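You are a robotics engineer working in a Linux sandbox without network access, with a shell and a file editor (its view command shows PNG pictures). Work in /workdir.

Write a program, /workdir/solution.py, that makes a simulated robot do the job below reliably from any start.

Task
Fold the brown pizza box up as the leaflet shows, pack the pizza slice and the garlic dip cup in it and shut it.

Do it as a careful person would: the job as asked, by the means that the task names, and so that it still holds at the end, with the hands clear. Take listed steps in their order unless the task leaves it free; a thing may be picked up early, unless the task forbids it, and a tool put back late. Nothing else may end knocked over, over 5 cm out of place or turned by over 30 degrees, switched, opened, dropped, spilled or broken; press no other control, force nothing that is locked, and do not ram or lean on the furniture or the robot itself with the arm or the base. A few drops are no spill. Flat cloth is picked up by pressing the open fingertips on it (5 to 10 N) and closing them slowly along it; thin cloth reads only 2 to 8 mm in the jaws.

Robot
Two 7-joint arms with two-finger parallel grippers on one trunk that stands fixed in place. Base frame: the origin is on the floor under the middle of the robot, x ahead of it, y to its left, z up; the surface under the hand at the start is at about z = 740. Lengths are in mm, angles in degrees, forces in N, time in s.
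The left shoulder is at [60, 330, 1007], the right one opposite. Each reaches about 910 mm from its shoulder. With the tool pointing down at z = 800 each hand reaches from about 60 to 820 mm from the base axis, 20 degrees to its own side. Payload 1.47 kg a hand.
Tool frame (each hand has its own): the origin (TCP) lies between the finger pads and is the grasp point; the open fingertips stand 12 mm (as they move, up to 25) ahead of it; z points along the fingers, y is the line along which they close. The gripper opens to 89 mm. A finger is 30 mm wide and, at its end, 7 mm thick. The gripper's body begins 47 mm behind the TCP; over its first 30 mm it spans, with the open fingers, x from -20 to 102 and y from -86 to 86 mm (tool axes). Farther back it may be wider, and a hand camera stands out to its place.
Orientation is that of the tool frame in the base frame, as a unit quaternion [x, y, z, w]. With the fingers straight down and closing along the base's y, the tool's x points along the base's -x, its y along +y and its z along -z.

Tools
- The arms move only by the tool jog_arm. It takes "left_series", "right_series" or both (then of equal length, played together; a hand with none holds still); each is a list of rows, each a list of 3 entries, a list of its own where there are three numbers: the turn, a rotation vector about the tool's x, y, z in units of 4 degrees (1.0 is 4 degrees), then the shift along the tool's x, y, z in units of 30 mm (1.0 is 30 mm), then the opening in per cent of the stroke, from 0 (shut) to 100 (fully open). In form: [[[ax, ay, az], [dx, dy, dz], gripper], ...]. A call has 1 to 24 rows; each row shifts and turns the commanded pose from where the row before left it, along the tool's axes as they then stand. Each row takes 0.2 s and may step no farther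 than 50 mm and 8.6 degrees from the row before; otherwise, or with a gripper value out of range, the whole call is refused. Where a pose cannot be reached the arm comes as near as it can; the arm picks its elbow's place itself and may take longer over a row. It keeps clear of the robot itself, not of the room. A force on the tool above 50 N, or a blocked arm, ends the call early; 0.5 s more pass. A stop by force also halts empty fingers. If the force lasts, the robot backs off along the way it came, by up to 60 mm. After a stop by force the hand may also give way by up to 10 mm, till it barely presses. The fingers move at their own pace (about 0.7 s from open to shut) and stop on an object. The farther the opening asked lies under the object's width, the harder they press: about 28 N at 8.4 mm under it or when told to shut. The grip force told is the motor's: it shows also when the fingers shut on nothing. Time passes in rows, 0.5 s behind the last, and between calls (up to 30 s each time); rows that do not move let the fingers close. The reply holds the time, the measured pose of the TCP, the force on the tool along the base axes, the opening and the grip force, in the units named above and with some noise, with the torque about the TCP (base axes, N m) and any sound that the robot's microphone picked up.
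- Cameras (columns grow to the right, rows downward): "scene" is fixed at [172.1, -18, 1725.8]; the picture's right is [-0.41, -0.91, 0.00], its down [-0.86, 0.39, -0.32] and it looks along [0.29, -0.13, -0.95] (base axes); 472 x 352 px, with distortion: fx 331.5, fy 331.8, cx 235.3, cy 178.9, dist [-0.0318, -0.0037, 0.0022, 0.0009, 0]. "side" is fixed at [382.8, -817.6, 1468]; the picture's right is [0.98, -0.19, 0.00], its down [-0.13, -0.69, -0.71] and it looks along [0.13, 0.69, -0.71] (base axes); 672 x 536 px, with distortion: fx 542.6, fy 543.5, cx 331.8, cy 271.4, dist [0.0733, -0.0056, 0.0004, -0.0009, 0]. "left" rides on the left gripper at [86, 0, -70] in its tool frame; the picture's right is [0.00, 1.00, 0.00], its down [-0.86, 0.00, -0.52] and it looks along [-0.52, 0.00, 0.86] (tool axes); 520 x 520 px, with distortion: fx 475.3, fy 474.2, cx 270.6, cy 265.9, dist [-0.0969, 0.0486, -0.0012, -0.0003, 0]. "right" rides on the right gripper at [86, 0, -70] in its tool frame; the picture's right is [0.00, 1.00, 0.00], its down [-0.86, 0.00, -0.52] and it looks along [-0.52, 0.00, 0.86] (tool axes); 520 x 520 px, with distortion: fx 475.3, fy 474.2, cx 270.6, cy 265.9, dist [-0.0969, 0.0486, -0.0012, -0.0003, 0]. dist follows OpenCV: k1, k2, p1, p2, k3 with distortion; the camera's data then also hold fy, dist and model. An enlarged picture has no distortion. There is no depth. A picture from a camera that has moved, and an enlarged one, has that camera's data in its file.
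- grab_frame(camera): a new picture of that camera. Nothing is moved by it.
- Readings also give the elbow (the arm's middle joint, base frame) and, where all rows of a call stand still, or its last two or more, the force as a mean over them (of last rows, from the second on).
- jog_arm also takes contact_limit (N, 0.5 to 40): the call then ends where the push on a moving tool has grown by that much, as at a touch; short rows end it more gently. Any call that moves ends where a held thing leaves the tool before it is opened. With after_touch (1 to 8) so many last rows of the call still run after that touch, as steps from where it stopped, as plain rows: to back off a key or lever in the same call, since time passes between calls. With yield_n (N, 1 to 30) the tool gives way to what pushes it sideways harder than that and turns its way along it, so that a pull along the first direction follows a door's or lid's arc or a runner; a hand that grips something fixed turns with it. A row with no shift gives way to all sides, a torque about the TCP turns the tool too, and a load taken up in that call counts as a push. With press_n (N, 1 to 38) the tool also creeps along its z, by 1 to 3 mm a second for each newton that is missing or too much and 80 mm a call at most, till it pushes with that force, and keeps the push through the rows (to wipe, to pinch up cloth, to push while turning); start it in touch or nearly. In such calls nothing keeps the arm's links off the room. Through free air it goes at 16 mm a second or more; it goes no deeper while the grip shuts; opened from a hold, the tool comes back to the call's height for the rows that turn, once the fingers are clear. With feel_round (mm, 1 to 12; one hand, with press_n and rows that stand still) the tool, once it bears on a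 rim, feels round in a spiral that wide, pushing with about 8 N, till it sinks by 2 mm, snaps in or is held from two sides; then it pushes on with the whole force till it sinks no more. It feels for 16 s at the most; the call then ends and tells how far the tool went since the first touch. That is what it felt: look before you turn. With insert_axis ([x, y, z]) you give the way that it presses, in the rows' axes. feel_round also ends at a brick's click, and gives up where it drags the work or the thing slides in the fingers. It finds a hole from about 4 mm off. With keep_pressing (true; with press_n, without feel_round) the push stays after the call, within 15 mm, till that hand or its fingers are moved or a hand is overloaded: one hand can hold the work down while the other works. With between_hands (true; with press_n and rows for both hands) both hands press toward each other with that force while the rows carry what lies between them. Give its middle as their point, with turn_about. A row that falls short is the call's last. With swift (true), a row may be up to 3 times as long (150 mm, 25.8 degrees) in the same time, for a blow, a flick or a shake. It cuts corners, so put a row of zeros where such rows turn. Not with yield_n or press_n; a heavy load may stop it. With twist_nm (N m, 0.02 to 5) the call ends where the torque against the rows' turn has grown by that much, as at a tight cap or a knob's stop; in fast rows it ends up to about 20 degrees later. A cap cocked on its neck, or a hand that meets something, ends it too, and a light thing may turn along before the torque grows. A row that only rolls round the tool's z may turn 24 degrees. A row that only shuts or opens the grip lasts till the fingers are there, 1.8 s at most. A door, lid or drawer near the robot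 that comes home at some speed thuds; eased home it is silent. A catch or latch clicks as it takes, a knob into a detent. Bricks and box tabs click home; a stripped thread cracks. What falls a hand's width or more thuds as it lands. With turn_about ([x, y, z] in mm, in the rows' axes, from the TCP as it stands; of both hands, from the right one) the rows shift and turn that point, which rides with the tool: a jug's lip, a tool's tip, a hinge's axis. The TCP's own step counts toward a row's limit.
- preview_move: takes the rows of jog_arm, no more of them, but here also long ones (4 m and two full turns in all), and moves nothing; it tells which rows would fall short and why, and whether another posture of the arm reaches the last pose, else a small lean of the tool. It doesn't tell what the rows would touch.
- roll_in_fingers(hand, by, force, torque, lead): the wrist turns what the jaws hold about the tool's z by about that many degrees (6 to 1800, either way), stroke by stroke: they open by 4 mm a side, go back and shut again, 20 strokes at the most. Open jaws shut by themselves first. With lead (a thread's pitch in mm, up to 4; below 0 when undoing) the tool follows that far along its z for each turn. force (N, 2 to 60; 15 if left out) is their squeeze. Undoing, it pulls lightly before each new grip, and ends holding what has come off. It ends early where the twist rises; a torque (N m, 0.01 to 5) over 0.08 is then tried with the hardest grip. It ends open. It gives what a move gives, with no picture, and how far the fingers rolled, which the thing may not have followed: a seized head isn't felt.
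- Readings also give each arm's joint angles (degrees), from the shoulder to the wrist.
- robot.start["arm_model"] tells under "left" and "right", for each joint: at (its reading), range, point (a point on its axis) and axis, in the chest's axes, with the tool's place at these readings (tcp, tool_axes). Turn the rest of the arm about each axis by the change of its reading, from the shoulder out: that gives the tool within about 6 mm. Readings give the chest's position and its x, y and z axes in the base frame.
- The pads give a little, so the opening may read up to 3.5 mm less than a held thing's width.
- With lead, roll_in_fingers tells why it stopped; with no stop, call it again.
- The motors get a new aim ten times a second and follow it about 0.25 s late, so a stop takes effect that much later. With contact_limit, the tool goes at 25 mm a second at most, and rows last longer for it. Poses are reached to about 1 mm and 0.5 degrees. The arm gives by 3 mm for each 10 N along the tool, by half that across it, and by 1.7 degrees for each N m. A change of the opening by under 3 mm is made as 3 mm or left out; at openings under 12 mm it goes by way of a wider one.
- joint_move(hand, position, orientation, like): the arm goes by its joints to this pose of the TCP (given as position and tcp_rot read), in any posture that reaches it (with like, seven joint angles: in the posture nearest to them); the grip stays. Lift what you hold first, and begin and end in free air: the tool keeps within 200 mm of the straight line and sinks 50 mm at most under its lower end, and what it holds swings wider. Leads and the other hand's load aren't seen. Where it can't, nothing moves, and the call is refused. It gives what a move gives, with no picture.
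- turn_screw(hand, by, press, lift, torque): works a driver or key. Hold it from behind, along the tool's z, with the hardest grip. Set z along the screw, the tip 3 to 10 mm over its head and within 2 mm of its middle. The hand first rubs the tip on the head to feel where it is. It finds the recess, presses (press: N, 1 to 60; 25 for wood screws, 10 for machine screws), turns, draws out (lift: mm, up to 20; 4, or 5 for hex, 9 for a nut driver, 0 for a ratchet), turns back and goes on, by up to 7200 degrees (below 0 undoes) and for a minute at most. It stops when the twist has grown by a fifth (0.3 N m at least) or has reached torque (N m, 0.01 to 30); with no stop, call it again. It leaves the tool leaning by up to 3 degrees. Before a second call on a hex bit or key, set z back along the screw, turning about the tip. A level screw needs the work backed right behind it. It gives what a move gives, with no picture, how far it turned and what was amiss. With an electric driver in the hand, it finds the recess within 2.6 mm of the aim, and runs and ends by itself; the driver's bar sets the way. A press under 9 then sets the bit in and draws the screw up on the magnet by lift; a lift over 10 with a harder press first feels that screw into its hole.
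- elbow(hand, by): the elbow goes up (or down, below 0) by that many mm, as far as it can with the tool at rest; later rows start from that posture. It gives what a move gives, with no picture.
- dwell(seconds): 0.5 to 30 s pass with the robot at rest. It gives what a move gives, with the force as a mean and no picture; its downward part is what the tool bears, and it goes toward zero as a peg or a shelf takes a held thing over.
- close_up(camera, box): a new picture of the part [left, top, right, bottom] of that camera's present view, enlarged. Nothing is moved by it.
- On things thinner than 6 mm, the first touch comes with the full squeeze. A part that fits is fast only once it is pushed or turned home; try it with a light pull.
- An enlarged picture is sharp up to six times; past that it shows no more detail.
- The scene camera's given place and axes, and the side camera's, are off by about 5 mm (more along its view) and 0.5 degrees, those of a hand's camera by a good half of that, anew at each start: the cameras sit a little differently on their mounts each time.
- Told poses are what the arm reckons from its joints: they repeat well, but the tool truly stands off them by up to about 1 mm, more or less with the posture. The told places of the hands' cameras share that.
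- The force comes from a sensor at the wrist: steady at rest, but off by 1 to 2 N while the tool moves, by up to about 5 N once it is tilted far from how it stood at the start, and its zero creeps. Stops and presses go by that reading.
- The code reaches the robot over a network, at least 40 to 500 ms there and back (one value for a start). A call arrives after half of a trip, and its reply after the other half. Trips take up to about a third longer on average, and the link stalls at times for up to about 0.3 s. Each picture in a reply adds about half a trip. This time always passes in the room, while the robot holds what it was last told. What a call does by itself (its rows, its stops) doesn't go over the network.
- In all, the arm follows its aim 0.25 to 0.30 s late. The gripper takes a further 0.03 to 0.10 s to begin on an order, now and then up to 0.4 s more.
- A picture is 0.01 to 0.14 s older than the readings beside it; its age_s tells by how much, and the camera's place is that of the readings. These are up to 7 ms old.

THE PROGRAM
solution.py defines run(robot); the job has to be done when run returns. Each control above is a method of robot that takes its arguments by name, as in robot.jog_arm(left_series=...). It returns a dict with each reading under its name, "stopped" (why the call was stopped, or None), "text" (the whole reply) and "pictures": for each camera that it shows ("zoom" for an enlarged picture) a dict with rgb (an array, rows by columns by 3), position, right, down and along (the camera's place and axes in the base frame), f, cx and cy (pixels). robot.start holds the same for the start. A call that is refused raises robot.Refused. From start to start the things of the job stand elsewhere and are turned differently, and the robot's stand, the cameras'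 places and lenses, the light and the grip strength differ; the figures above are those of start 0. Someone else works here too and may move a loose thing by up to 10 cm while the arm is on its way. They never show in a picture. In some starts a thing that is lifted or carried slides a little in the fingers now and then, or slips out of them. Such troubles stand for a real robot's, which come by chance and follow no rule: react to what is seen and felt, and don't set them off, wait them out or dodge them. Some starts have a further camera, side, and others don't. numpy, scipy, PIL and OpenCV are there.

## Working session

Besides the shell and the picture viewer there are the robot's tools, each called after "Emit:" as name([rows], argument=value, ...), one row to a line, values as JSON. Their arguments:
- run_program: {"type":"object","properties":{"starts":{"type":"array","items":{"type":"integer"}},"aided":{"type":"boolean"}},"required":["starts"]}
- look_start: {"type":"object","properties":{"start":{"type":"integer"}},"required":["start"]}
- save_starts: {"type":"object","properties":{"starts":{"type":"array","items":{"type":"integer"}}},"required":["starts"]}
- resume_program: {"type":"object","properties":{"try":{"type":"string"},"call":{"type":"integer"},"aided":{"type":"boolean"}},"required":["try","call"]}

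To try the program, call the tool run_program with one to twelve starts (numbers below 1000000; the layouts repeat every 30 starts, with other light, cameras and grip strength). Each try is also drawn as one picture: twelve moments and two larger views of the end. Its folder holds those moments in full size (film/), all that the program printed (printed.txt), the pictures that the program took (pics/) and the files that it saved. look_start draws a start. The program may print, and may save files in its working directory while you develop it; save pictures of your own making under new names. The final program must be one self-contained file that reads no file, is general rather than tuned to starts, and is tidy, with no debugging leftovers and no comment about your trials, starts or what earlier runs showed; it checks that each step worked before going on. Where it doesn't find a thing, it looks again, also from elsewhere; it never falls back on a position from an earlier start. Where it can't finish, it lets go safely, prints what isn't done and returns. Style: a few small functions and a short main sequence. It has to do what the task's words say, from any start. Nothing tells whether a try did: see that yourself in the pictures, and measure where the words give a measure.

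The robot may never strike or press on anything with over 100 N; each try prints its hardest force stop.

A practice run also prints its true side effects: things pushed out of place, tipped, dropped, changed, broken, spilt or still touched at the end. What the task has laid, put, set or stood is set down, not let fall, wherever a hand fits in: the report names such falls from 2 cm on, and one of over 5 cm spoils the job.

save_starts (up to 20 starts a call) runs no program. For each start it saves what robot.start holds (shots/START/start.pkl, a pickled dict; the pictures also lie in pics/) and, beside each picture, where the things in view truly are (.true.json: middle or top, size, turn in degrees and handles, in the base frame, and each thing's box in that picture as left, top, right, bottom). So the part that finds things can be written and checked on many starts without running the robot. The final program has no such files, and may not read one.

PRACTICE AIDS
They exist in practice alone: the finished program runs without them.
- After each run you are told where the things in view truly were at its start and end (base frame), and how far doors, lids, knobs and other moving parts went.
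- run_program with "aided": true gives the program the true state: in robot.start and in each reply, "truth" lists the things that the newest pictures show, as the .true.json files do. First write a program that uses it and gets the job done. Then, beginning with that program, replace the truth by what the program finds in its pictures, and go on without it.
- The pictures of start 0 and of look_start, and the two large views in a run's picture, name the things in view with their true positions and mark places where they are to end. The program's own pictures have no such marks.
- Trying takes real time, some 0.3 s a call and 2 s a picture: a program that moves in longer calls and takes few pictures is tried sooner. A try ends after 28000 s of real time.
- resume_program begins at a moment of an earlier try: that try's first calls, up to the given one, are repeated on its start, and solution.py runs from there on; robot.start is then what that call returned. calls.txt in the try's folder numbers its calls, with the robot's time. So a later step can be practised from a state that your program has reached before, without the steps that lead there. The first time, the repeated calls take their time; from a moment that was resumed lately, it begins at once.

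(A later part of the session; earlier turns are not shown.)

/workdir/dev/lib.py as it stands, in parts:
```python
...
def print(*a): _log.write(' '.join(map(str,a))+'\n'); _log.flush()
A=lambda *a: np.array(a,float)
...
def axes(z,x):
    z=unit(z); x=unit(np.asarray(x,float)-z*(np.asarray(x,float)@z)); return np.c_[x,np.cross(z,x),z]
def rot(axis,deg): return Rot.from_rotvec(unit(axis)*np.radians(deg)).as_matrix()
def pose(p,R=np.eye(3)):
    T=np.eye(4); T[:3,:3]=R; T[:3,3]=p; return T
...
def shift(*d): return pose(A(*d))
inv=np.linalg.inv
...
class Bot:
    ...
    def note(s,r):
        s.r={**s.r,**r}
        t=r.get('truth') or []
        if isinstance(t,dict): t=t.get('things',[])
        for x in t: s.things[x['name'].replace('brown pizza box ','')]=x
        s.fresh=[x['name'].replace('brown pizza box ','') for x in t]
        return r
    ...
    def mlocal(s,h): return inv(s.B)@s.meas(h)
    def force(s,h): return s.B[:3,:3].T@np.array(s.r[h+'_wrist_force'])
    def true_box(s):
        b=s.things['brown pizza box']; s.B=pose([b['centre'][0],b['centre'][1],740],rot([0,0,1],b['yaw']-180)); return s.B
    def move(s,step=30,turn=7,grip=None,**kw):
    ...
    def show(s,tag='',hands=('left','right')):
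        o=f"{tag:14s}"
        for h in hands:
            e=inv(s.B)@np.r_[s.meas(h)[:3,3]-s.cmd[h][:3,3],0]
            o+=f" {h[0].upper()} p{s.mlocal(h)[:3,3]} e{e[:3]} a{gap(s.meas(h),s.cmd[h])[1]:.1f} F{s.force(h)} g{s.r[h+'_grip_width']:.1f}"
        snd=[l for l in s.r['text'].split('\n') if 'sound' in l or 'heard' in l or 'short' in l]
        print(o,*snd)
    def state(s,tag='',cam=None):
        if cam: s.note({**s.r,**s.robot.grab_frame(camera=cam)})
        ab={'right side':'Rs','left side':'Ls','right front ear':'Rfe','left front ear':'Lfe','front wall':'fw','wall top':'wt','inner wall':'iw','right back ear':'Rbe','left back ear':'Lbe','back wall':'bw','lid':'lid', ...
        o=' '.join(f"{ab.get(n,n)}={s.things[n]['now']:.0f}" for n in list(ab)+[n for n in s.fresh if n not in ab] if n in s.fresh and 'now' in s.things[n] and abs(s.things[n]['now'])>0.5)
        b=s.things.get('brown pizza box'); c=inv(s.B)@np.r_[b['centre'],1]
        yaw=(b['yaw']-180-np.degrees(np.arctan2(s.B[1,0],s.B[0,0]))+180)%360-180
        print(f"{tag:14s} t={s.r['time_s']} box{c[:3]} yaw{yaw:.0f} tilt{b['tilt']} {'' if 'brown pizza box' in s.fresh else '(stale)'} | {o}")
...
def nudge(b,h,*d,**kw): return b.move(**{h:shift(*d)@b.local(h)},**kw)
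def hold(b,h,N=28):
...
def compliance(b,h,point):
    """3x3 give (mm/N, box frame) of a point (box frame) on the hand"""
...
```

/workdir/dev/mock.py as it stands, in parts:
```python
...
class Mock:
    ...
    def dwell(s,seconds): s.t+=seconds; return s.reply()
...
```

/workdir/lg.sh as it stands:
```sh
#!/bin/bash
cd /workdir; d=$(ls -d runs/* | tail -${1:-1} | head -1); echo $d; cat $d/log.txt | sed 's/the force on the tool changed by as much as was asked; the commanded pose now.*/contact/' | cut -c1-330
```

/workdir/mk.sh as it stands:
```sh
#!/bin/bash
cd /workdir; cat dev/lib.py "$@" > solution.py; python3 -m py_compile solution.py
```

View /workdir/start0/pics/000_side.png

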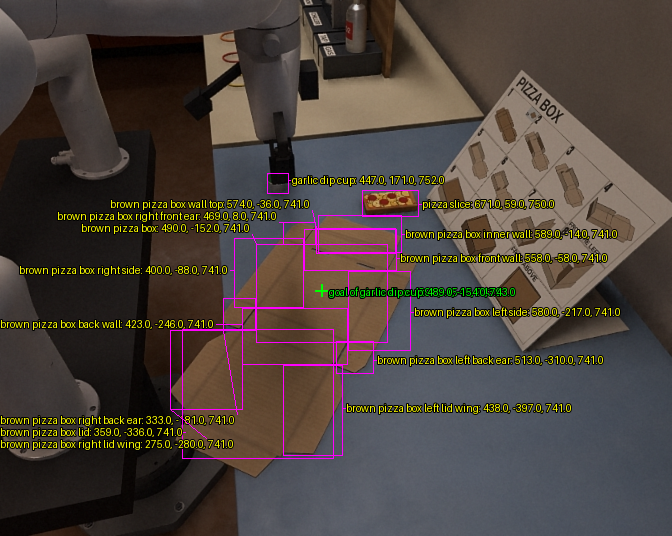

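```bash
cd /workdir; ls -la pics runs/018_start1 runs/003_start3 runs/004_start3; cat dev/mock.py dev/kin.py dev/mont.py dev/u.py; ./lg.sh; nproc; free -g; python3 -c "import mujoco" 
```

```text
pics:
total 14188
drwxr-xr-x 2 agent agent    4096 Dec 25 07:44 .
drwxr-xr-x 8 agent agent    4096 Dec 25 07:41 ..
-rw-r--r-- 1 agent agent 1932918 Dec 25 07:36 blank.png
-rw-r--r-- 1 agent agent  805993 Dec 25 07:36 g.png
-rw-r--r-- 1 agent agent 3749725 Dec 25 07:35 leaf.png
-rw-r--r-- 1 agent agent  676667 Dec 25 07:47 m.png
-rw-r--r-- 1 agent agent 3063430 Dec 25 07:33 m0.png
-rw-r--r-- 1 agent agent 2852900 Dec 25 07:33 m1.png
-rw-r--r-- 1 agent agent 1427186 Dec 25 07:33 m2.png

runs/003_start3:
total 764
drwxr-xr-x  4 agent agent   4096 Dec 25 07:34 .
drwxr-xr-x 18 agent agent   4096 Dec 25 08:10 ..
-rw-r--r--  1 agent agent    156 Jan  1  1970 calls.txt
drwxr-xr-x  2 agent agent   4096 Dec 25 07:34 film
-rw-r--r--  1 agent agent 752788 Jan  1  1970 film.png
drwxr-xr-x  2 agent agent   4096 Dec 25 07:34 pics
-rw-r--r--  1 agent agent   2064 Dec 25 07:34 printed.txt
-rw-r--r--  1 agent agent    693 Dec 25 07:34 solution.py

runs/004_start3:
total 892
drwxr-xr-x  4 agent agent   4096 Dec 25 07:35 .
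drwxr-xr-x 18 agent agent   4096 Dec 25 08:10 ..
-rw-r--r--  1 agent agent    509 Jan  1  1970 calls.txt
drwxr-xr-x  2 agent agent   4096 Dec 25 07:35 film
-rw-r--r--  1 agent agent 888107 Jan  1  1970 film.png
drwxr-xr-x  2 agent agent   4096 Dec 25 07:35 pics
-rw-r--r--  1 agent agent      0 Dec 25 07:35 printed.txt
-rw-r--r--  1 agent agent   1147 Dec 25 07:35 solution.py

runs/018_start1:
total 1604
drwxr-xr-x  4 agent agent    4096 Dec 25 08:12 .
drwxr-xr-x 18 agent agent    4096 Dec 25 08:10 ..
-rw-r--r--  1 agent agent     745 Jan  1  1970 calls.txt
-rw-r--r--  1 agent agent   14686 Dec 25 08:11 dat.txt
drwxr-xr-x  2 agent agent    4096 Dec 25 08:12 film
-rw-r--r--  1 agent agent 1143804 Jan  1  1970 film.png
-rw-r--r--  1 agent agent    2106 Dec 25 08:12 log.txt
drwxr-xr-x  2 agent agent    4096 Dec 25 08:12 pics
-rw-r--r--  1 agent agent       0 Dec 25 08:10 printed.txt
-rw-r--r--  1 agent agent  438388 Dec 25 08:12 snap_2rel.png
-rw-r--r--  1 agent agent   10792 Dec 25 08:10 solution.py
"""Kinematic stand-in for the robot: catches crashes, joint limits and near collisions."""
import sys,json,glob,pickle,runpy,os;sys.path.insert(0,'/workdir/dev')
from kin import *
H=('left','right')
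class Refused(Exception): pass
class Mock:
    Refused=Refused
    def __init__(s,n):
        s.start=pickle.load(open(f'/workdir/shots/{n}/start.pkl','rb')); T={}
        for f in glob.glob(f'/workdir/shots/{n}/pics/*.true.json'):
            for t in json.load(open(f))['things']: T[t['name']]=t
        s.truth=s.start['truth']=list(T.values()); s.q={h:np.array(s.start[h+'_joint angles']) for h in H}
        s.cmd={h:K[h].fk(s.q[h]) for h in H}; s.g={h:100. for h in H}; s.t=0; s.n=0; s.hist=[]
    def reply(s,text=''):
        s.n+=1; r={'stopped':None,'text':text,'time_s':round(s.t,1),'truth':s.truth,'pictures':{}}
        for h in H:
            T=K[h].fk(s.q[h]); r.update({h+'_position':T[:3,3].tolist(),h+'_tcp_rot':Rot.from_matrix(T[:3,:3]).as_quat().tolist(),h+'_wrist_force':[0,0,0],h+'_mean force':[0,0,0],h+'_torque':[0,0,0],h+'_grip_width':s.g[h]*.888,h+'_grip_force':0,h+'_joint angles':s.q[h].round(1).tolist()})
        return r
    def jog_arm(s,left_series=None,right_series=None,**kw):
        S={h:v for h,v in zip(H,(left_series,right_series)) if v}; n=len(next(iter(S.values()))); assert 1<=n<=24 and all(len(v)==n for v in S.values()); txt=''
        for i in range(n):
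            for h,v in S.items():
                a,d,g=v[i]; assert np.linalg.norm(a)*4<=8.6 or (abs(a[0])+abs(a[1])+np.linalg.norm(d)<1e-6 and abs(a[2])<=6); assert np.linalg.norm(d)*30<=50 and 0<=g<=100
                D=np.eye(4);D[:3,:3]=Rot.from_rotvec(np.radians(a)*4).as_matrix();D[:3,3]=np.array(d)*30; s.cmd[h]=s.cmd[h]@D; s.g[h]=g
                s.q[h],e=K[h].ik(s.cmd[h],s.q[h])
                if e>2: txt=f'{h} short by {e:.0f} q={s.q[h].round(0)}'
            s.t+=.2; s.hist.append((s.n+1,dict(s.q),dict(s.g)))
        s.t+=.5
        if txt: print('MOCK call',s.n+1,txt)
        return s.reply(txt)
    def joint_move(s,hand,position,orientation,like=None):
        T=np.eye(4);T[:3,3]=position;T[:3,:3]=Rot.from_quat(orientation).as_matrix(); ref=np.array(like) if like else s.q[hand]
        Q=K[hand].solve(T); q,e=K[hand].ik(T,ref)
        if e<1: Q.append(q)
        if not Q: raise Refused('no way')
        s.q[hand]=min(Q,key=lambda q:np.abs(q-ref).sum()); s.cmd[hand]=T; s.t+=2; s.hist.append((s.n+1,dict(s.q),dict(s.g))); return s.reply()
    def dwell(s,seconds): s.t+=seconds; return s.reply()
    def elbow(s,hand,by): return s.reply()
    def grab_frame(s,camera): s.n+=1; return {'text':'','stopped':None,'truth':s.truth,'pictures':{camera:s.start['pictures'][camera]}}
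    def close_up(s,camera,box): s.n+=1; return {'text':'','stopped':None,'truth':s.truth,'pictures':{'zoom':s.start['pictures'][camera]}}
if __name__=='__main__':
    os.makedirs('/tmp/mock',exist_ok=True); os.chdir('/tmp/mock')
    for n in sys.argv[1:]:
        m=Mock(int(n)); runpy.run_path('/workdir/solution.py')['run'](m); print('start',n,'calls',m.n,'time',round(m.t))
import pickle,numpy as np
from scipy.spatial.transform import Rotation as Rot
from scipy.optimize import least_squares
np.set_printoptions(precision=1,suppress=True,linewidth=200)
_m=pickle.load(open('/workdir/shots/0/start.pkl','rb'))['arm_model']
def rod(a,t):
    K=np.array([[0,-a[2],a[1]],[a[2],0,-a[0]],[-a[1],a[0],0]]); return np.eye(3)+np.sin(t)*K+(1-np.cos(t))*K@K
class Kin:
    def __init__(s,h):
        m=_m[h]; s.h=h; s.at=np.array(m['at']); s.rng=np.array(m['range']); s.pt=np.array(m['point'])+[0,0,1007]; s.ax=np.array(m['axis']); s.ax/=np.linalg.norm(s.ax,axis=1)[:,None]
        s.T0=np.eye(4); s.T0[:3,3]=np.array(m['tcp'])+[0,0,1007]; s.T0[:3,:3]=Rot.from_matrix(np.array(m['tool_axes']).T).as_matrix()
    def fk(s,q,full=False):
        R=np.eye(3);p=np.zeros(3);P=[];Ax=[]
        for i in range(7):
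            P.append(R@s.pt[i]+p);Ax.append(R@s.ax[i])
            r=rod(s.ax[i],np.radians(q[i]-s.at[i])); p=R@(s.pt[i]-r@s.pt[i])+p; R=R@r
        T=np.eye(4);T[:3,:3]=R@s.T0[:3,:3];T[:3,3]=R@s.T0[:3,3]+p
        return (T,np.array(P),np.array(Ax)) if full else T
    def ik(s,T,q0,n=60,margin=2):
        q=np.array(q0,float)
        for _ in range(n):
            F,P,Ax=s.fk(q,True); e=np.r_[T[:3,3]-F[:3,3],200*Rot.from_matrix(T[:3,:3]@F[:3,:3].T).as_rotvec()]
            if np.linalg.norm(e)<0.2: break
            J=np.vstack([np.cross(Ax,F[:3,3]-P).T,200*Ax.T]); free=np.ones(7)
            for _ in range(3):
                Jf=J*free; d=np.degrees(Jf.T@np.linalg.solve(Jf@Jf.T+100*np.eye(6),e)); d*=min(1,15/max(abs(d).max(),1e-9))
                bad=((q+d<s.rng[:,0]+margin)|(q+d>s.rng[:,1]-margin))&(free>0)
                if not bad.any(): break
                free[bad]=0
            q=np.clip(q+d,s.rng[:,0]+margin,s.rng[:,1]-margin)
        return q,np.linalg.norm(e)
    def solve(s,T,tries=12,seed=0):
        rng=np.random.default_rng(seed); out=[]
        for k in range(tries):
            q0=np.array([50,0,0,110,0,60,0.])+rng.normal(size=7)*[30,20,30,15,50,30,90]
            q,e=s.ik(T,np.clip(q0,s.rng[:,0]+5,s.rng[:,1]-5))
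            if e<1: out.append(q)
        return out
K={h:Kin(h) for h in('left','right')}
import sys,glob,cv2,numpy as np,os
d=sorted(glob.glob('/workdir/runs/*'))[-1]
args=sys.argv[1:]
if args and args[0].startswith('runs/'): d='/workdir/'+args.pop(0)
W=int(os.environ.get('W',480)); C=int(os.environ.get('C',3))
fs=[f'{d}/snap_{a}.png' if not a.endswith('.png') else f'{d}/{a}' for a in args] if args else sorted(glob.glob(d+'/snap_*.png'))
ims=[]
for f in fs:
    i=cv2.imread(f); i=cv2.resize(i,(W,int(W*i.shape[0]/i.shape[1])),interpolation=cv2.INTER_AREA)
    i=(255*(i/255.)**0.75).astype(np.uint8)
    cv2.putText(i,os.path.basename(f)[:-4].replace('snap_',''),(4,16),0,0.55,(0,255,255),1); ims.append(i)
H=max(i.shape[0] for i in ims); ims=[np.pad(i,((0,H-i.shape[0]),(0,0),(0,0))) for i in ims]
C=min(C,len(ims))
while len(ims)%C: ims.append(np.zeros_like(ims[0]))
cv2.imwrite('/workdir/pics/m.png',np.vstack([np.hstack(ims[k:k+C]) for k in range(0,len(ims),C)]))
import json,cv2,numpy as np,glob
def load(p):
    c=json.load(open(p[:-4]+'.json'))
    for k in('position','right','down','along'): c[k]=np.array(c[k],float)
    c['bgr']=cv2.imread(p); c['rgb']=c['bgr'][:,:,::-1].copy()
    return c
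def proj(c,P):
    d=np.asarray(P,float)-c['position']
    z=d@c['along'];x=d@c['right']/z;y=d@c['down']/z
    if c.get('dist') is not None:
        k1,k2,p1,p2,k3=c['dist'];r=x*x+y*y;g=1+k1*r+k2*r*r+k3*r**3
        x,y=x*g+2*p1*x*y+p2*(r+2*x*x),y*g+p1*(r+2*y*y)+2*p2*x*y
    return np.stack([c['cx']+c['f']*x,c['cy']+c.get('fy',c['f'])*y],-1)
def ortho(c,o,ex,ey,xs,ys):
    X,Y=np.meshgrid(xs,ys);P=np.asarray(o)+X[...,None]*np.asarray(ex)+Y[...,None]*np.asarray(ey)
    uv=proj(c,P).astype(np.float32)
    return cv2.remap(c['bgr'],uv[...,0],uv[...,1],cv2.INTER_CUBIC)
runs/018_start1
hold           L p[27.1 34.7 24.5] e[ 7.4 -6.5 21.5] a2.5 F[ 1.  -1.8 28.6] g0.0
keep           L p[27.1 34.7 24.5] e[0. 0. 0.] a0.0 F[-4.9  4.9 37.8] g0.0
               t=17.7 box[0. 0. 1.] yaw0 tilt0  | 
 h[-131.9  -11.     6.5]/7.8[-11.2  -2.6  -1.8]
 h[-129.9  -11.8   12.5]/15.2[-11.4  -0.7  -2.8]
 h[-127.1  -12.6   18.8]/23.0[-11.7  -0.9  -1. ]
 h[-124.1  -12.5   23.9]/30.3[-12.9  -0.1   1.5]
 h[-120.1  -12.8   29.9]/38.7[-13.2  -0.8   3.9]
released       t=35.4 box[ 3.  -0.8  1. ] yaw1 tilt0  | Rs=15
[-132.5  -10.2    3.2] 15.5 [-4.2 -1.4  0.9]
[-129.7  -10.1   11.7] 26.2 [-5.3 -1.7 -0.3]
[-124.7   -9.9   20.1] 37.7 [-5.5 -0.7 -1.8]
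[-118.3  -10.    27.4] 49.2 [-6.6 -1.7 -0.5]
[-109.2   -9.7   33.6] 62.9 [-7.1 -1.7  3.2]
[-98.8  -9.6  33.6] 76.1 [-5.1 -0.3  2.8]
[-88.6  -9.5  32.9] 88.6 [-5.1 -0.4  2.4]
x-84           R p[-43.2  -2.6  53.7] e[-3.   0.6 -2.2] a0.5 F[-4.6  0.2 -3.2] g88.8
               t=47.4 box[ 0. -0.  1.] yaw0 tilt0  | Rs=91
  released     t=49.0 box[ 0. -0.  1.] yaw0 tilt0  | Rs=56
x-76           R p[-34.2  -3.4  54.6] e[-1.9 -0.1 -1.3] a0.5 F[-4.9  0.1 -1.4] g88.8
               t=51.5 box[ 0. -0.  1.] yaw0 tilt0  | Rs=105
  released     t=53.3 box[ 0. -0.  1.] yaw0 tilt0  | Rs=56
x-68           R p[-26.1  -3.7  54.3] e[-1.8 -0.5 -1.6] a0.5 F[-4.7 -0.4 -0.7] g88.8
               t=56.1 box[ 0. -0.  1.] yaw0 tilt0  | Rs=117
  released     t=58.2 box[ 0. -0.  1.] yaw0 tilt0  | Rs=59
x-68           R p[-25.1  -3.8  54.8] e[-0.8 -0.5 -1.1] a0.4 F[-4.1 -0.1 -0.6] g88.8
               t=61.0 box[ 0. -0.  1.] yaw0 tilt0  | Rs=118
10 s           R p[-24.7  -3.9  55.1] e[-0.4 -0.6 -0.8] a0.4 F[-4.  -0.2 -0.6] g88.8
               t=72.3 box[ 0. -0.  1.] yaw0 tilt0  | Rs=118
  released     t=74.4 box[ 0. -0.  1.] yaw0 tilt0  | Rs=70
x-60           R p[-16.   -4.   54.9] e[ 0.3 -0.7 -1. ] a0.5 F[-3.1 -0.   0.2] g88.8
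               t=77.5 box[ 0. -0.  1.] yaw0 tilt0  | Rs=129
  released     t=79.7 box[ 0. -0.  1.] yaw0 tilt0  | Rs=72
20 s           t=100.5 box[ 0. -0.  1.] yaw0 tilt0  | Rs=72
2rel           t=100.5 box[ 0. -0.  1.] yaw0 tilt0  | Rs=72
2
               total        used        free      shared  buff/cache   available
Mem:               3           0           3           0           0           3
Swap:              0           0           0
```

View /workdir/pics/leaf.png

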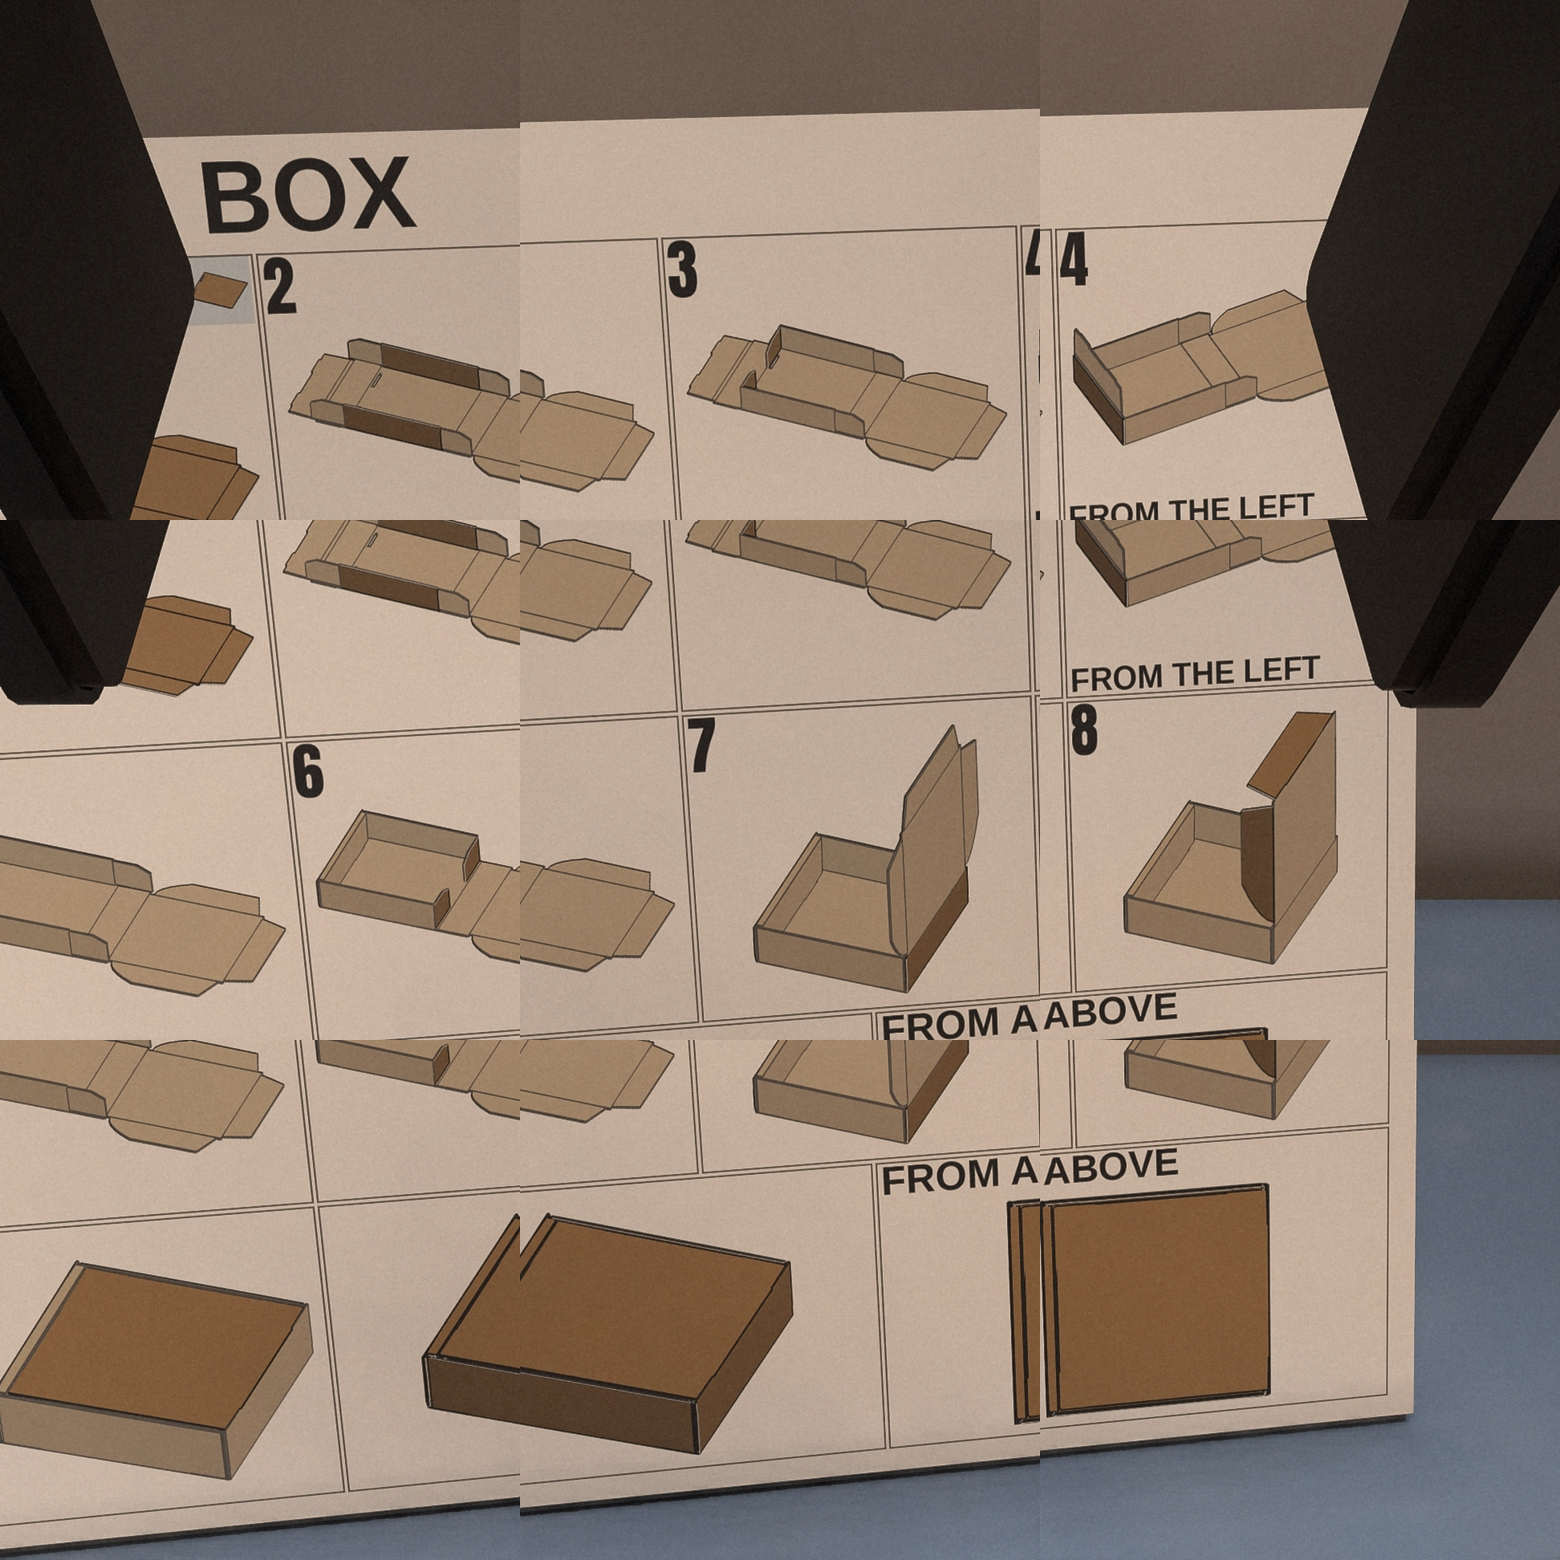

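View /workdir/pics/blank.png

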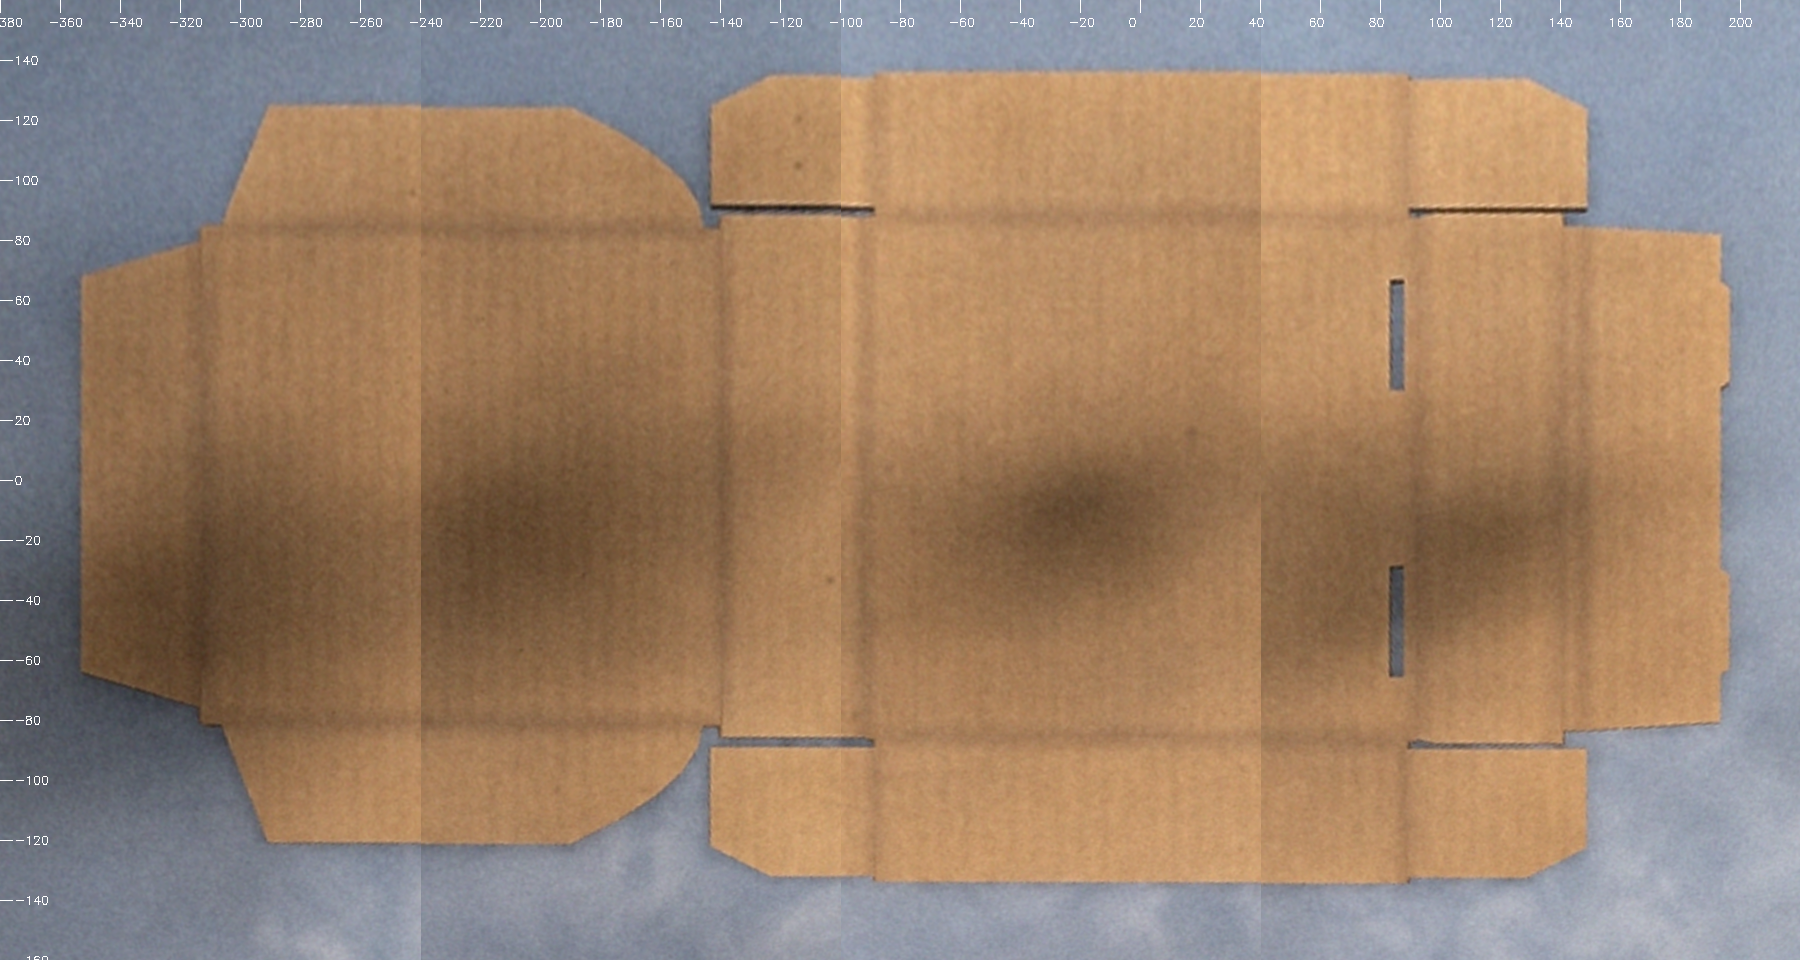

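View /workdir/runs/018_start1/film.png

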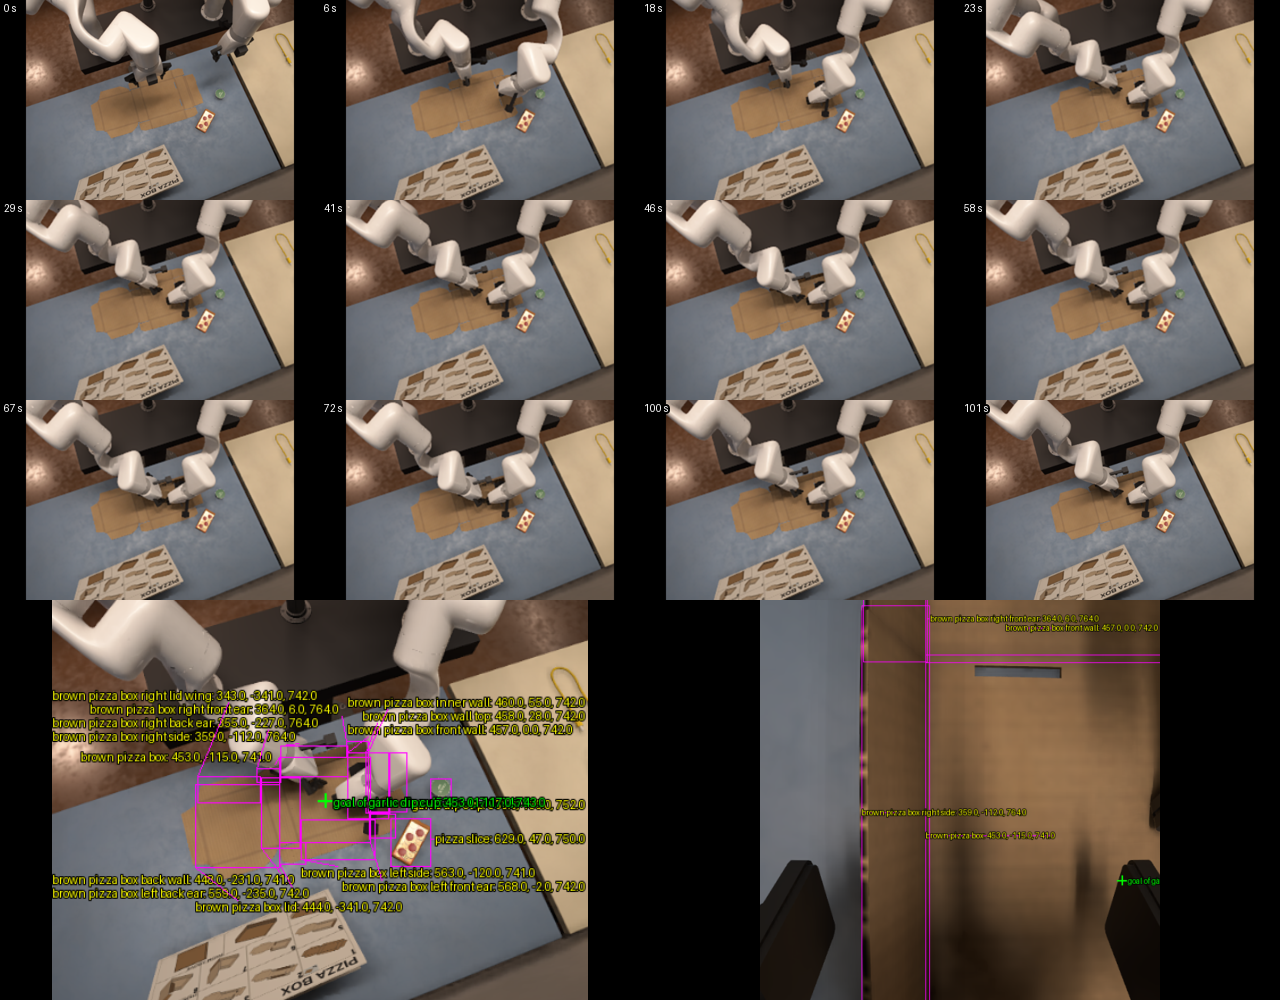

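```bash
cd /workdir; cat > dev/e7.py <<'EOF'
def lift(b,h,Hf,L,R0,lean,N=12,upto=36,name=None):
    """Hf: hinge frame (x along hinge, y outward, z up, origin at table level); R0: upright tool"""
    ex,ey,ez=Hf[:3,:3].T; o=Hf[:3,3]
    R1=rot(ex,-2)@rot(ey,lean)@R0
    off=A(15*np.sign(-R1[2,0]) if lean else 0,np.sign(R1[:,1]@ey)*44.4,12.5)
    tip=lambda y,z: pose(o+ey*y+ez*z,R1)@shift(*-off)
    def at(): return (inv(Hf)@b.mlocal(h)@shift(*off))[:3,3]
    F=lambda: Hf[:3,:3].T@b.force(h)
    b.move(**{h:[tip(L+6,60),tip(L+6,6)]},grip=100)
    b.move(**{h:tip(L+6,-6)},step=2,contact_limit=2)
    z0=at()[2]
    nudge(b,h,*(-7*ey-ez),step=3)
    def go(d,Fw):
        now=(b.mlocal(h)@shift(*off))[:3,3]; C=compliance(b,h,now)
        nudge(b,h,*(Hf[:3,:3]@d-C@(Hf[:3,:3]@Fw-b.force(h))),step=2.5)
    for k in range(4):
        if F()[1]>N-1: break
        go(A(0,-1,0),A(0,N,2))
    for k in range(8):
        th=np.arcsin(np.clip((at()[2]-z0)/L,0,1)); th2=th+np.radians(8); c,s=np.cos(th2),np.sin(th2); ft=min(5,np.degrees(th2)*.38)
        go(L*A(0,c-np.cos(th),s-np.sin(th)),A(0,N*c+ft*s,N*s-ft*c))
        a=b.things[name]['now']; print(f" h{at()-A(0,0,z0)}/{a:.1f}{F()}")
        if a>upto or abs(F()[1])<2: break
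    nudge(b,h,*(24*ey-5*ez),step=4); b.state('released')
    return tip
def hinge(o,out): return pose(o,np.c_[np.cross(out,[0,0,1]),out,[0,0,1]])
def run(robot):
    b=Bot(robot); b.true_box()
    Rl=axes([-.1,-.55,-1],[1,0,0])
    R0=axes([0,0,-1],[0,1,0])
    b.move(left=[pose([40,200,200],axes([0,0,-1],[0,-1,0])),pose([30,40,100],Rl)],right=[pose([-100,-60,200],R0),pose([-100,-60,100],R0)],grip={'left':0,'right':100})
    b.move(left=pose([28,34,38],Rl))
    hold(b,'left',32); b.state()
    b.true_box()
    tip=lift(b,'right',hinge([-86.5,-10,0],[-1,0,0]),48.5,R0,-30,name='right side')
    def arc(a,r=38): a=np.radians(a); return tip(r*np.cos(a)+1.3*np.sin(a),1.3+r*np.sin(a)-1.3*np.cos(a))
    b.move(right=[tip(55,3),tip(46,5)]+[arc(a,44) for a in(15,25,35)]+[arc(a) for a in range(45,91,9)],step=6); b.state('90'); b.show('',['right'])
    def test(a,ts,g=None):
        T=0
        for t in ts:
            b.move(right=[arc(x) for x in list(range(45,a,12))+[a]],step=9,grip=g)
            if t: b.note(robot.dwell(seconds=t))
            if t==30: b.note(robot.dwell(seconds=t)); T+=t
            T+=t; th=b.things['right side']['now']; F=b.force('right')
            b.move(right=[arc(x) for x in range(a,29,-15)]+[tip(48,20)],step=12)
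            print(f"{a} held {T}: at {th} F{F} -> {b.things['right side']['now']}")
    test(90,[0,5,10,20,30])
    test(150,[0,5,10],30)
    test(170,[0,5,10],30)
    b.note(robot.dwell(seconds=30)); b.state('30 s')
EOF
./mk.sh dev/e7.py; python3 dev/mock.py 1
```

```text
start 1 calls 51 time 242
```

Emit:
run_program(starts=[1,4], aided=true)

```text
start 1: the program ran to its end; ended at 264 s after 53 calls; force stops 0; side effects: lunch box is still touched; picture: runs/019_start1/film.png
truly, at the start (base frame, mm): brown pizza box middle [450.0, -114.0, 741.0], turned 177.0 degrees; pizza slice middle [629.0, 47.0, 750.0], turned 40.0 degrees; brown pizza box inside top [449.0, -116.0, 743.0], turned 177.0 degrees; garlic dip cup middle [530.0, 166.0, 752.0], turned -55.0 degrees; brown pizza box back wall middle [443.0, -229.0, 741.0], turned to -0.0 degrees (shut 90.0, open 0.0); brown pizza box inner wall middle [459.0, 56.0, 741.0], turned to 0.0 degrees (shut 90.0, open 0.0); brown pizza box right side middle [339.0, -108.0, 741.0], turned to 0.0 degrees (shut 90.0, open 0.0); brown pizza box right back ear middle [333.0, -223.0, 741.0], turned to 0.0 degrees (shut 90.0, open 0.0); brown pizza box wall top middle [457.0, 29.0, 741.0], turned to -0.0 degrees (shut 90.0, open 0.0); brown pizza box left side middle [560.0, -120.0, 741.0], turned to 0.0 degrees (shut 90.0, open 0.0); brown pizza box left back ear middle [554.0, -235.0, 741.0], turned to 0.0 degrees (shut 90.0, open 0.0); brown pizza box front wall middle [456.0, 2.0, 741.0], turned to -0.0 degrees (shut 90.0, open 0.0); brown pizza box right front ear middle [345.0, 9.0, 741.0], turned to -0.0 degrees (shut 90.0, open 0.0); brown pizza box lid middle [437.0, -340.0, 741.0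], turned to 0.0 degrees (shut 90.0, open 0.0); brown pizza box right lid wing middle [337.0, -338.0, 741.0], turned to 0.0 degrees (shut 90.0, open 0.0); brown pizza box left front ear middle [566.0, -2.0, 741.0], turned to -0.0 degrees (shut 90.0, open 0.0)
truly, at the end (base frame, mm): brown pizza box middle [453.0, -116.0, 741.0], turned 178.0 degrees; pizza slice middle [629.0, 47.0, 750.0], turned 40.0 degrees; brown pizza box inside top [453.0, -117.0, 743.0], turned 178.0 degrees; garlic dip cup middle [530.0, 166.0, 752.0], turned -55.0 degrees; brown pizza box right side middle [343.0, -111.0, 748.0], turned to 14.9 degrees (shut 90.0, open 0.0); brown pizza box front wall middle [458.0, 0.0, 742.0], turned to 0.1 degrees (shut 90.0, open 0.0); brown pizza box left side middle [563.0, -120.0, 742.0], turned to 0.2 degrees (shut 90.0, open 0.0); brown pizza box wall top middle [459.0, 27.0, 742.0], turned to -0.0 degrees (shut 90.0, open 0.0); brown pizza box right back ear middle [338.0, -226.0, 748.0], turned to 0.0 degrees (shut 90.0, open 0.0); brown pizza box left front ear middle [568.0, -3.0, 742.0], turned to 0.0 degrees (shut 90.0, open 0.0); brown pizza box right front ear middle [348.0, 6.0, 748.0], turned to -0.0 degrees (shut 90.0, open 0.0); brown pizza box inner wall middle [460.0, 54.0, 742.0], turned to -0.0 degrees (shut 90.0, open 0.0); brown pizza box back wall middle [448.0, -231.0, 741.0], turned to 0.1 degrees (shut 90.0, open 0.0); brown pizza box left back ear middle [558.0, -235.0, 742.0], turned to 0.1 degrees (shut 90.0, open 0.0); brown pizza box right lid wing middle [342.0, -341.0, 742.0], turned to -0.0 degrees (shut 90.0, open 0.0); brown pizza box lid middle [443.0, -342.0, 742.0], turned to -0.1 degrees (shut 90.0, open 0.0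)
truly, parts that move: brown pizza box back wall turns from 90 (shut) to 0 (open) degrees: -0 at the start, -0 to 0.1 on the way, 0.1 at the end; brown pizza box inner wall turns from 90 (shut) to 0 (open) degrees: 0 at the start, 0 to 0 on the way, -0 at the end; brown pizza box right side turns from 90 (shut) to 0 (open) degrees: 0 at the start, 0 to 40 on the way, 14.9 at the end; brown pizza box right back ear turns from 90 (shut) to 0 (open) degrees: 0 at the start, 0 to 0 on the way, 0 at the end; brown pizza box wall top turns from 90 (shut) to 0 (open) degrees: -0 at the start, -0 to -0 on the way, -0 at the end; brown pizza box left side turns from 90 (shut) to 0 (open) degrees: 0 at the start, 0 to 0.2 on the way, 0.2 at the end; brown pizza box left back ear turns from 90 (shut) to 0 (open) degrees: 0 at the start, 0 to 0.1 on the way, 0.1 at the end; brown pizza box front wall turns from 90 (shut) to 0 (open) degrees: -0 at the start, -0 to 0.1 on the way, 0.1 at the end

start 4: the program ran to its end; ended at 262 s after 53 calls; force stops 0; side effects: lunch box is still touched; picture: runs/019_start4/film.png
truly, at the start (base frame, mm): brown pizza box middle [471.0, -180.0, 741.0], turned 167.0 degrees; pizza slice middle [548.0, 257.0, 750.0], turned 53.0 degrees; brown pizza box inside top [471.0, -182.0, 743.0], turned 167.0 degrees; garlic dip cup middle [502.0, 82.0, 752.0], turned -70.0 degrees; brown pizza box inner wall middle [509.0, -14.0, 741.0], turned to 0.0 degrees (shut 90.0, open 0.0); brown pizza box right side middle [363.0, -156.0, 741.0], turned to 0.0 degrees (shut 90.0, open 0.0); brown pizza box right front ear middle [389.0, -41.0, 741.0], turned to -0.0 degrees (shut 90.0, open 0.0); brown pizza box wall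 top middle [503.0, -40.0, 741.0], turned to -0.0 degrees (shut 90.0, open 0.0); brown pizza box back wall middle [446.0, -293.0, 741.0], turned to -0.0 degrees (shut 90.0, open 0.0); brown pizza box right back ear middle [338.0, -268.0, 741.0], turned to 0.0 degrees (shut 90.0, open 0.0); brown pizza box front wall middle [497.0, -67.0, 741.0], turned to -0.0 degrees (shut 90.0, open 0.0); brown pizza box left side middle [579.0, -204.0, 741.0], turned to 0.0 degrees (shut 90.0, open 0.0); brown pizza box left back ear middle [554.0, -316.0, 741.0], turned to 0.0 degrees (shut 90.0, open 0.0); brown pizza box left front ear middle [605.0, -90.0, 741.0], turned to -0.0 degrees (shut 90.0, open 0.0); brown pizza box lid middle [422.0, -401.0, 741.0], turned to 0.0 degrees (shut 90.0, open 0.0); brown pizza box right lid wing middle [323.0, -382.0, 741.0], turned to 0.0 degrees (shut 90.0, open 0.0)
truly, at the end (base frame, mm): brown pizza box middle [475.0, -183.0, 741.0], turned 168.0 degrees; pizza slice middle [548.0, 257.0, 750.0], turned 53.0 degrees; brown pizza box inside top [474.0, -184.0, 743.0], turned 168.0 degrees; garlic dip cup middle [502.0, 82.0, 752.0], turned -70.0 degrees; brown pizza box right side middle [367.0, -160.0, 748.0], turned to 14.5 degrees (shut 90.0, open 0.0); brown pizza box front wall middle [499.0, -70.0, 742.0], turned to 0.1 degrees (shut 90.0, open 0.0); brown pizza box left side middle [583.0, -206.0, 742.0], turned to 0.2 degrees (shut 90.0, open 0.0); brown pizza box wall top middle [504.0, -43.0, 742.0], turned to -0.0 degrees (shut 90.0, open 0.0); brown pizza box right back ear middle [343.0, -273.0, 747.0], turned to 0.0 degrees (shut 90.0, open 0.0); brown pizza box left front ear middle [607.0, -91.0, 742.0], turned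 to 0.0 degrees (shut 90.0, open 0.0); brown pizza box right front ear middle [391.0, -45.0, 748.0], turned to -0.0 degrees (shut 90.0, open 0.0); brown pizza box inner wall middle [510.0, -16.0, 742.0], turned to -0.0 degrees (shut 90.0, open 0.0); brown pizza box back wall middle [451.0, -296.0, 741.0], turned to 0.1 degrees (shut 90.0, open 0.0); brown pizza box left back ear middle [559.0, -318.0, 742.0], turned to 0.1 degrees (shut 90.0, open 0.0); brown pizza box right lid wing middle [329.0, -386.0, 742.0], turned to -0.0 degrees (shut 90.0, open 0.0); brown pizza box lid middle [428.0, -404.0, 742.0], turned to -0.1 degrees (shut 90.0, open 0.0)
truly, parts that move: brown pizza box inner wall turns from 90 (shut) to 0 (open) degrees: 0 at the start, 0 to 0 on the way, -0 at the end; brown pizza box right side turns from 90 (shut) to 0 (open) degrees: 0 at the start, 0 to 40.2 on the way, 14.5 at the end; brown pizza box right front ear turns from 90 (shut) to 0 (open) degrees: -0 at the start, -0 to -0 on the way, -0 at the end; brown pizza box wall top turns from 90 (shut) to 0 (open) degrees: -0 at the start, -0 to -0 on the way, -0 at the end; brown pizza box back wall turns from 90 (shut) to 0 (open) degrees: -0 at the start, -0 to 0.1 on the way, 0.1 at the end; brown pizza box right back ear turns from 90 (shut) to 0 (open) degrees: 0 at the start, 0 to 0 on the way, 0 at the end; brown pizza box front wall turns from 90 (shut) to 0 (open) degrees: -0 at the start, -0 to 0.1 on the way, 0.1 at the end; brown pizza box left side turns from 90 (shut) to 0 (open) degrees: 0 at the start, 0 to 0.2 on the way, 0.2 at the end
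```

```bash
cd /workdir; ./lg.sh 2; ./lg.sh 1
```

```text
runs/019_start1
hold           L p[27.  34.8 24.6] e[ 8.7 -6.4 22.1] a2.4 F[ 0.1 -1.4 28.3] g0.0
keep           L p[26.6 34.6 24.2] e[0. 0. 0.] a0.0 F[-4.2  4.4 37. ] g0.0
               t=17.5 box[0. 0. 1.] yaw0 tilt0  | 
 h[-1.1 45.3  7. ]/8.8[-1.7 10.3 -2.2]
 h[-1.4 43.1 12.9]/16.0[-1.5 11.3 -2.5]
 h[-1.8 40.5 18.5]/23.3[-1.5 11.9 -1. ]
 h[-2.3 36.6 25.3]/32.3[-0.2 12.9  1.7]
 h[-2.3 32.9 30.3]/40.0[-0.3 12.4  3.5]
released       t=35.0 box[ 3.  -0.8  1. ] yaw1 tilt0  | Rs=16
90             t=39.8 box[ 3.  -0.8  1. ] yaw1 tilt0  | Rs=17
               R p[-43.6  -3.2  58.8] e[ 0.5  0.1 -0.4] a0.2 F[-0.1 -0.2 -0.3] g88.8
90 held 0: at 17.1 F[-0.   0.1 -0.2] -> 17.1
90 held 5: at 17.1 F[ 0.  -0.2 -0.2] -> 17.1
90 held 15: at 17.1 F[-0.1 -0.1 -0.3] -> 17.1
90 held 35: at 17.0 F[ 0.  -0.1 -0.4] -> 17.0
90 held 95: at 17.0 F[ 0.3 -0.2 -0.1] -> 17.0
150 held 0: at 15.2 F[ 0.2 -0.2 -0.1] -> 15.2
150 held 5: at 15.2 F[ 0.1 -0.1 -0.1] -> 14.9
150 held 15: at 14.9 F[ 0.1 -0.3  0.1] -> 14.9
170 held 0: at 14.9 F[-2.7 -0.7  8.9] -> 14.9
170 held 5: at 14.9 F[-2.5 -1.9  8.3] -> 14.9
170 held 15: at 14.9 F[-3.2 -0.5  8.3] -> 14.9
30 s           t=264.0 box[ 3.1 -1.8  1. ] yaw1 tilt0  | Rs=15
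runs/019_start4
hold           L p[27.2 35.1 24.7] e[ 8.4 -5.5 23.5] a2.4 F[-0.2 -0.5 28.1] g0.0
keep           L p[27.2 35.1 24.6] e[0. 0. 0.] a0.0 F[-6.1  5.1 35.9] g0.0
               t=17.3 box[0. 0. 1.] yaw0 tilt0  | 
 h[-1.8 43.8  6.6]/8.3[-0.9  9.8 -1.4]
 h[-2.9 41.6 12.7]/15.9[-1.4 12.1 -1.9]
 h[-3.1 38.7 19. ]/23.9[-1.5 11.5 -0.6]
 h[-3.7 35.5 24.4]/31.5[ 0.6 12.8  1.8]
 h[-3.6 31.1 30.4]/40.2[-1.6 11.7  3. ]
released       t=34.6 box[ 4.3 -1.   1. ] yaw1 tilt0  | Rs=16
90             t=39.4 box[ 4.3 -1.   1. ] yaw1 tilt0  | Rs=16
               R p[-43.5  -3.8  58.9] e[ 0.6 -0.5 -0.3] a0.3 F[-0.4  0.1  0. ] g88.9
90 held 0: at 15.8 F[-0.4  0.4 -0.2] -> 15.8
90 held 5: at 15.8 F[ 0.3  0.1 -0.1] -> 15.8
90 held 15: at 15.8 F[-0.1 -0.1  0. ] -> 15.8
90 held 35: at 15.7 F[-0.2 -0.  -0.1] -> 15.7
90 held 95: at 15.7 F[-0.1  0.2  0.1] -> 15.7
150 held 0: at 15.7 F[0.1 0.2 0.2] -> 15.3
150 held 5: at 15.1 F[ 0.3 -0.1  0.4] -> 15.1
150 held 15: at 15.0 F[0.1 0.3 0.1] -> 14.5
170 held 0: at 14.5 F[-3.9 -0.6 12.2] -> 14.5
170 held 5: at 14.5 F[-3.9 -2.2 11.3] -> 14.5
170 held 15: at 14.5 F[-3.7 -1.9 12. ] -> 14.5
30 s           t=262.0 box[ 4.6 -2.   1. ] yaw1 tilt0  | Rs=14
```

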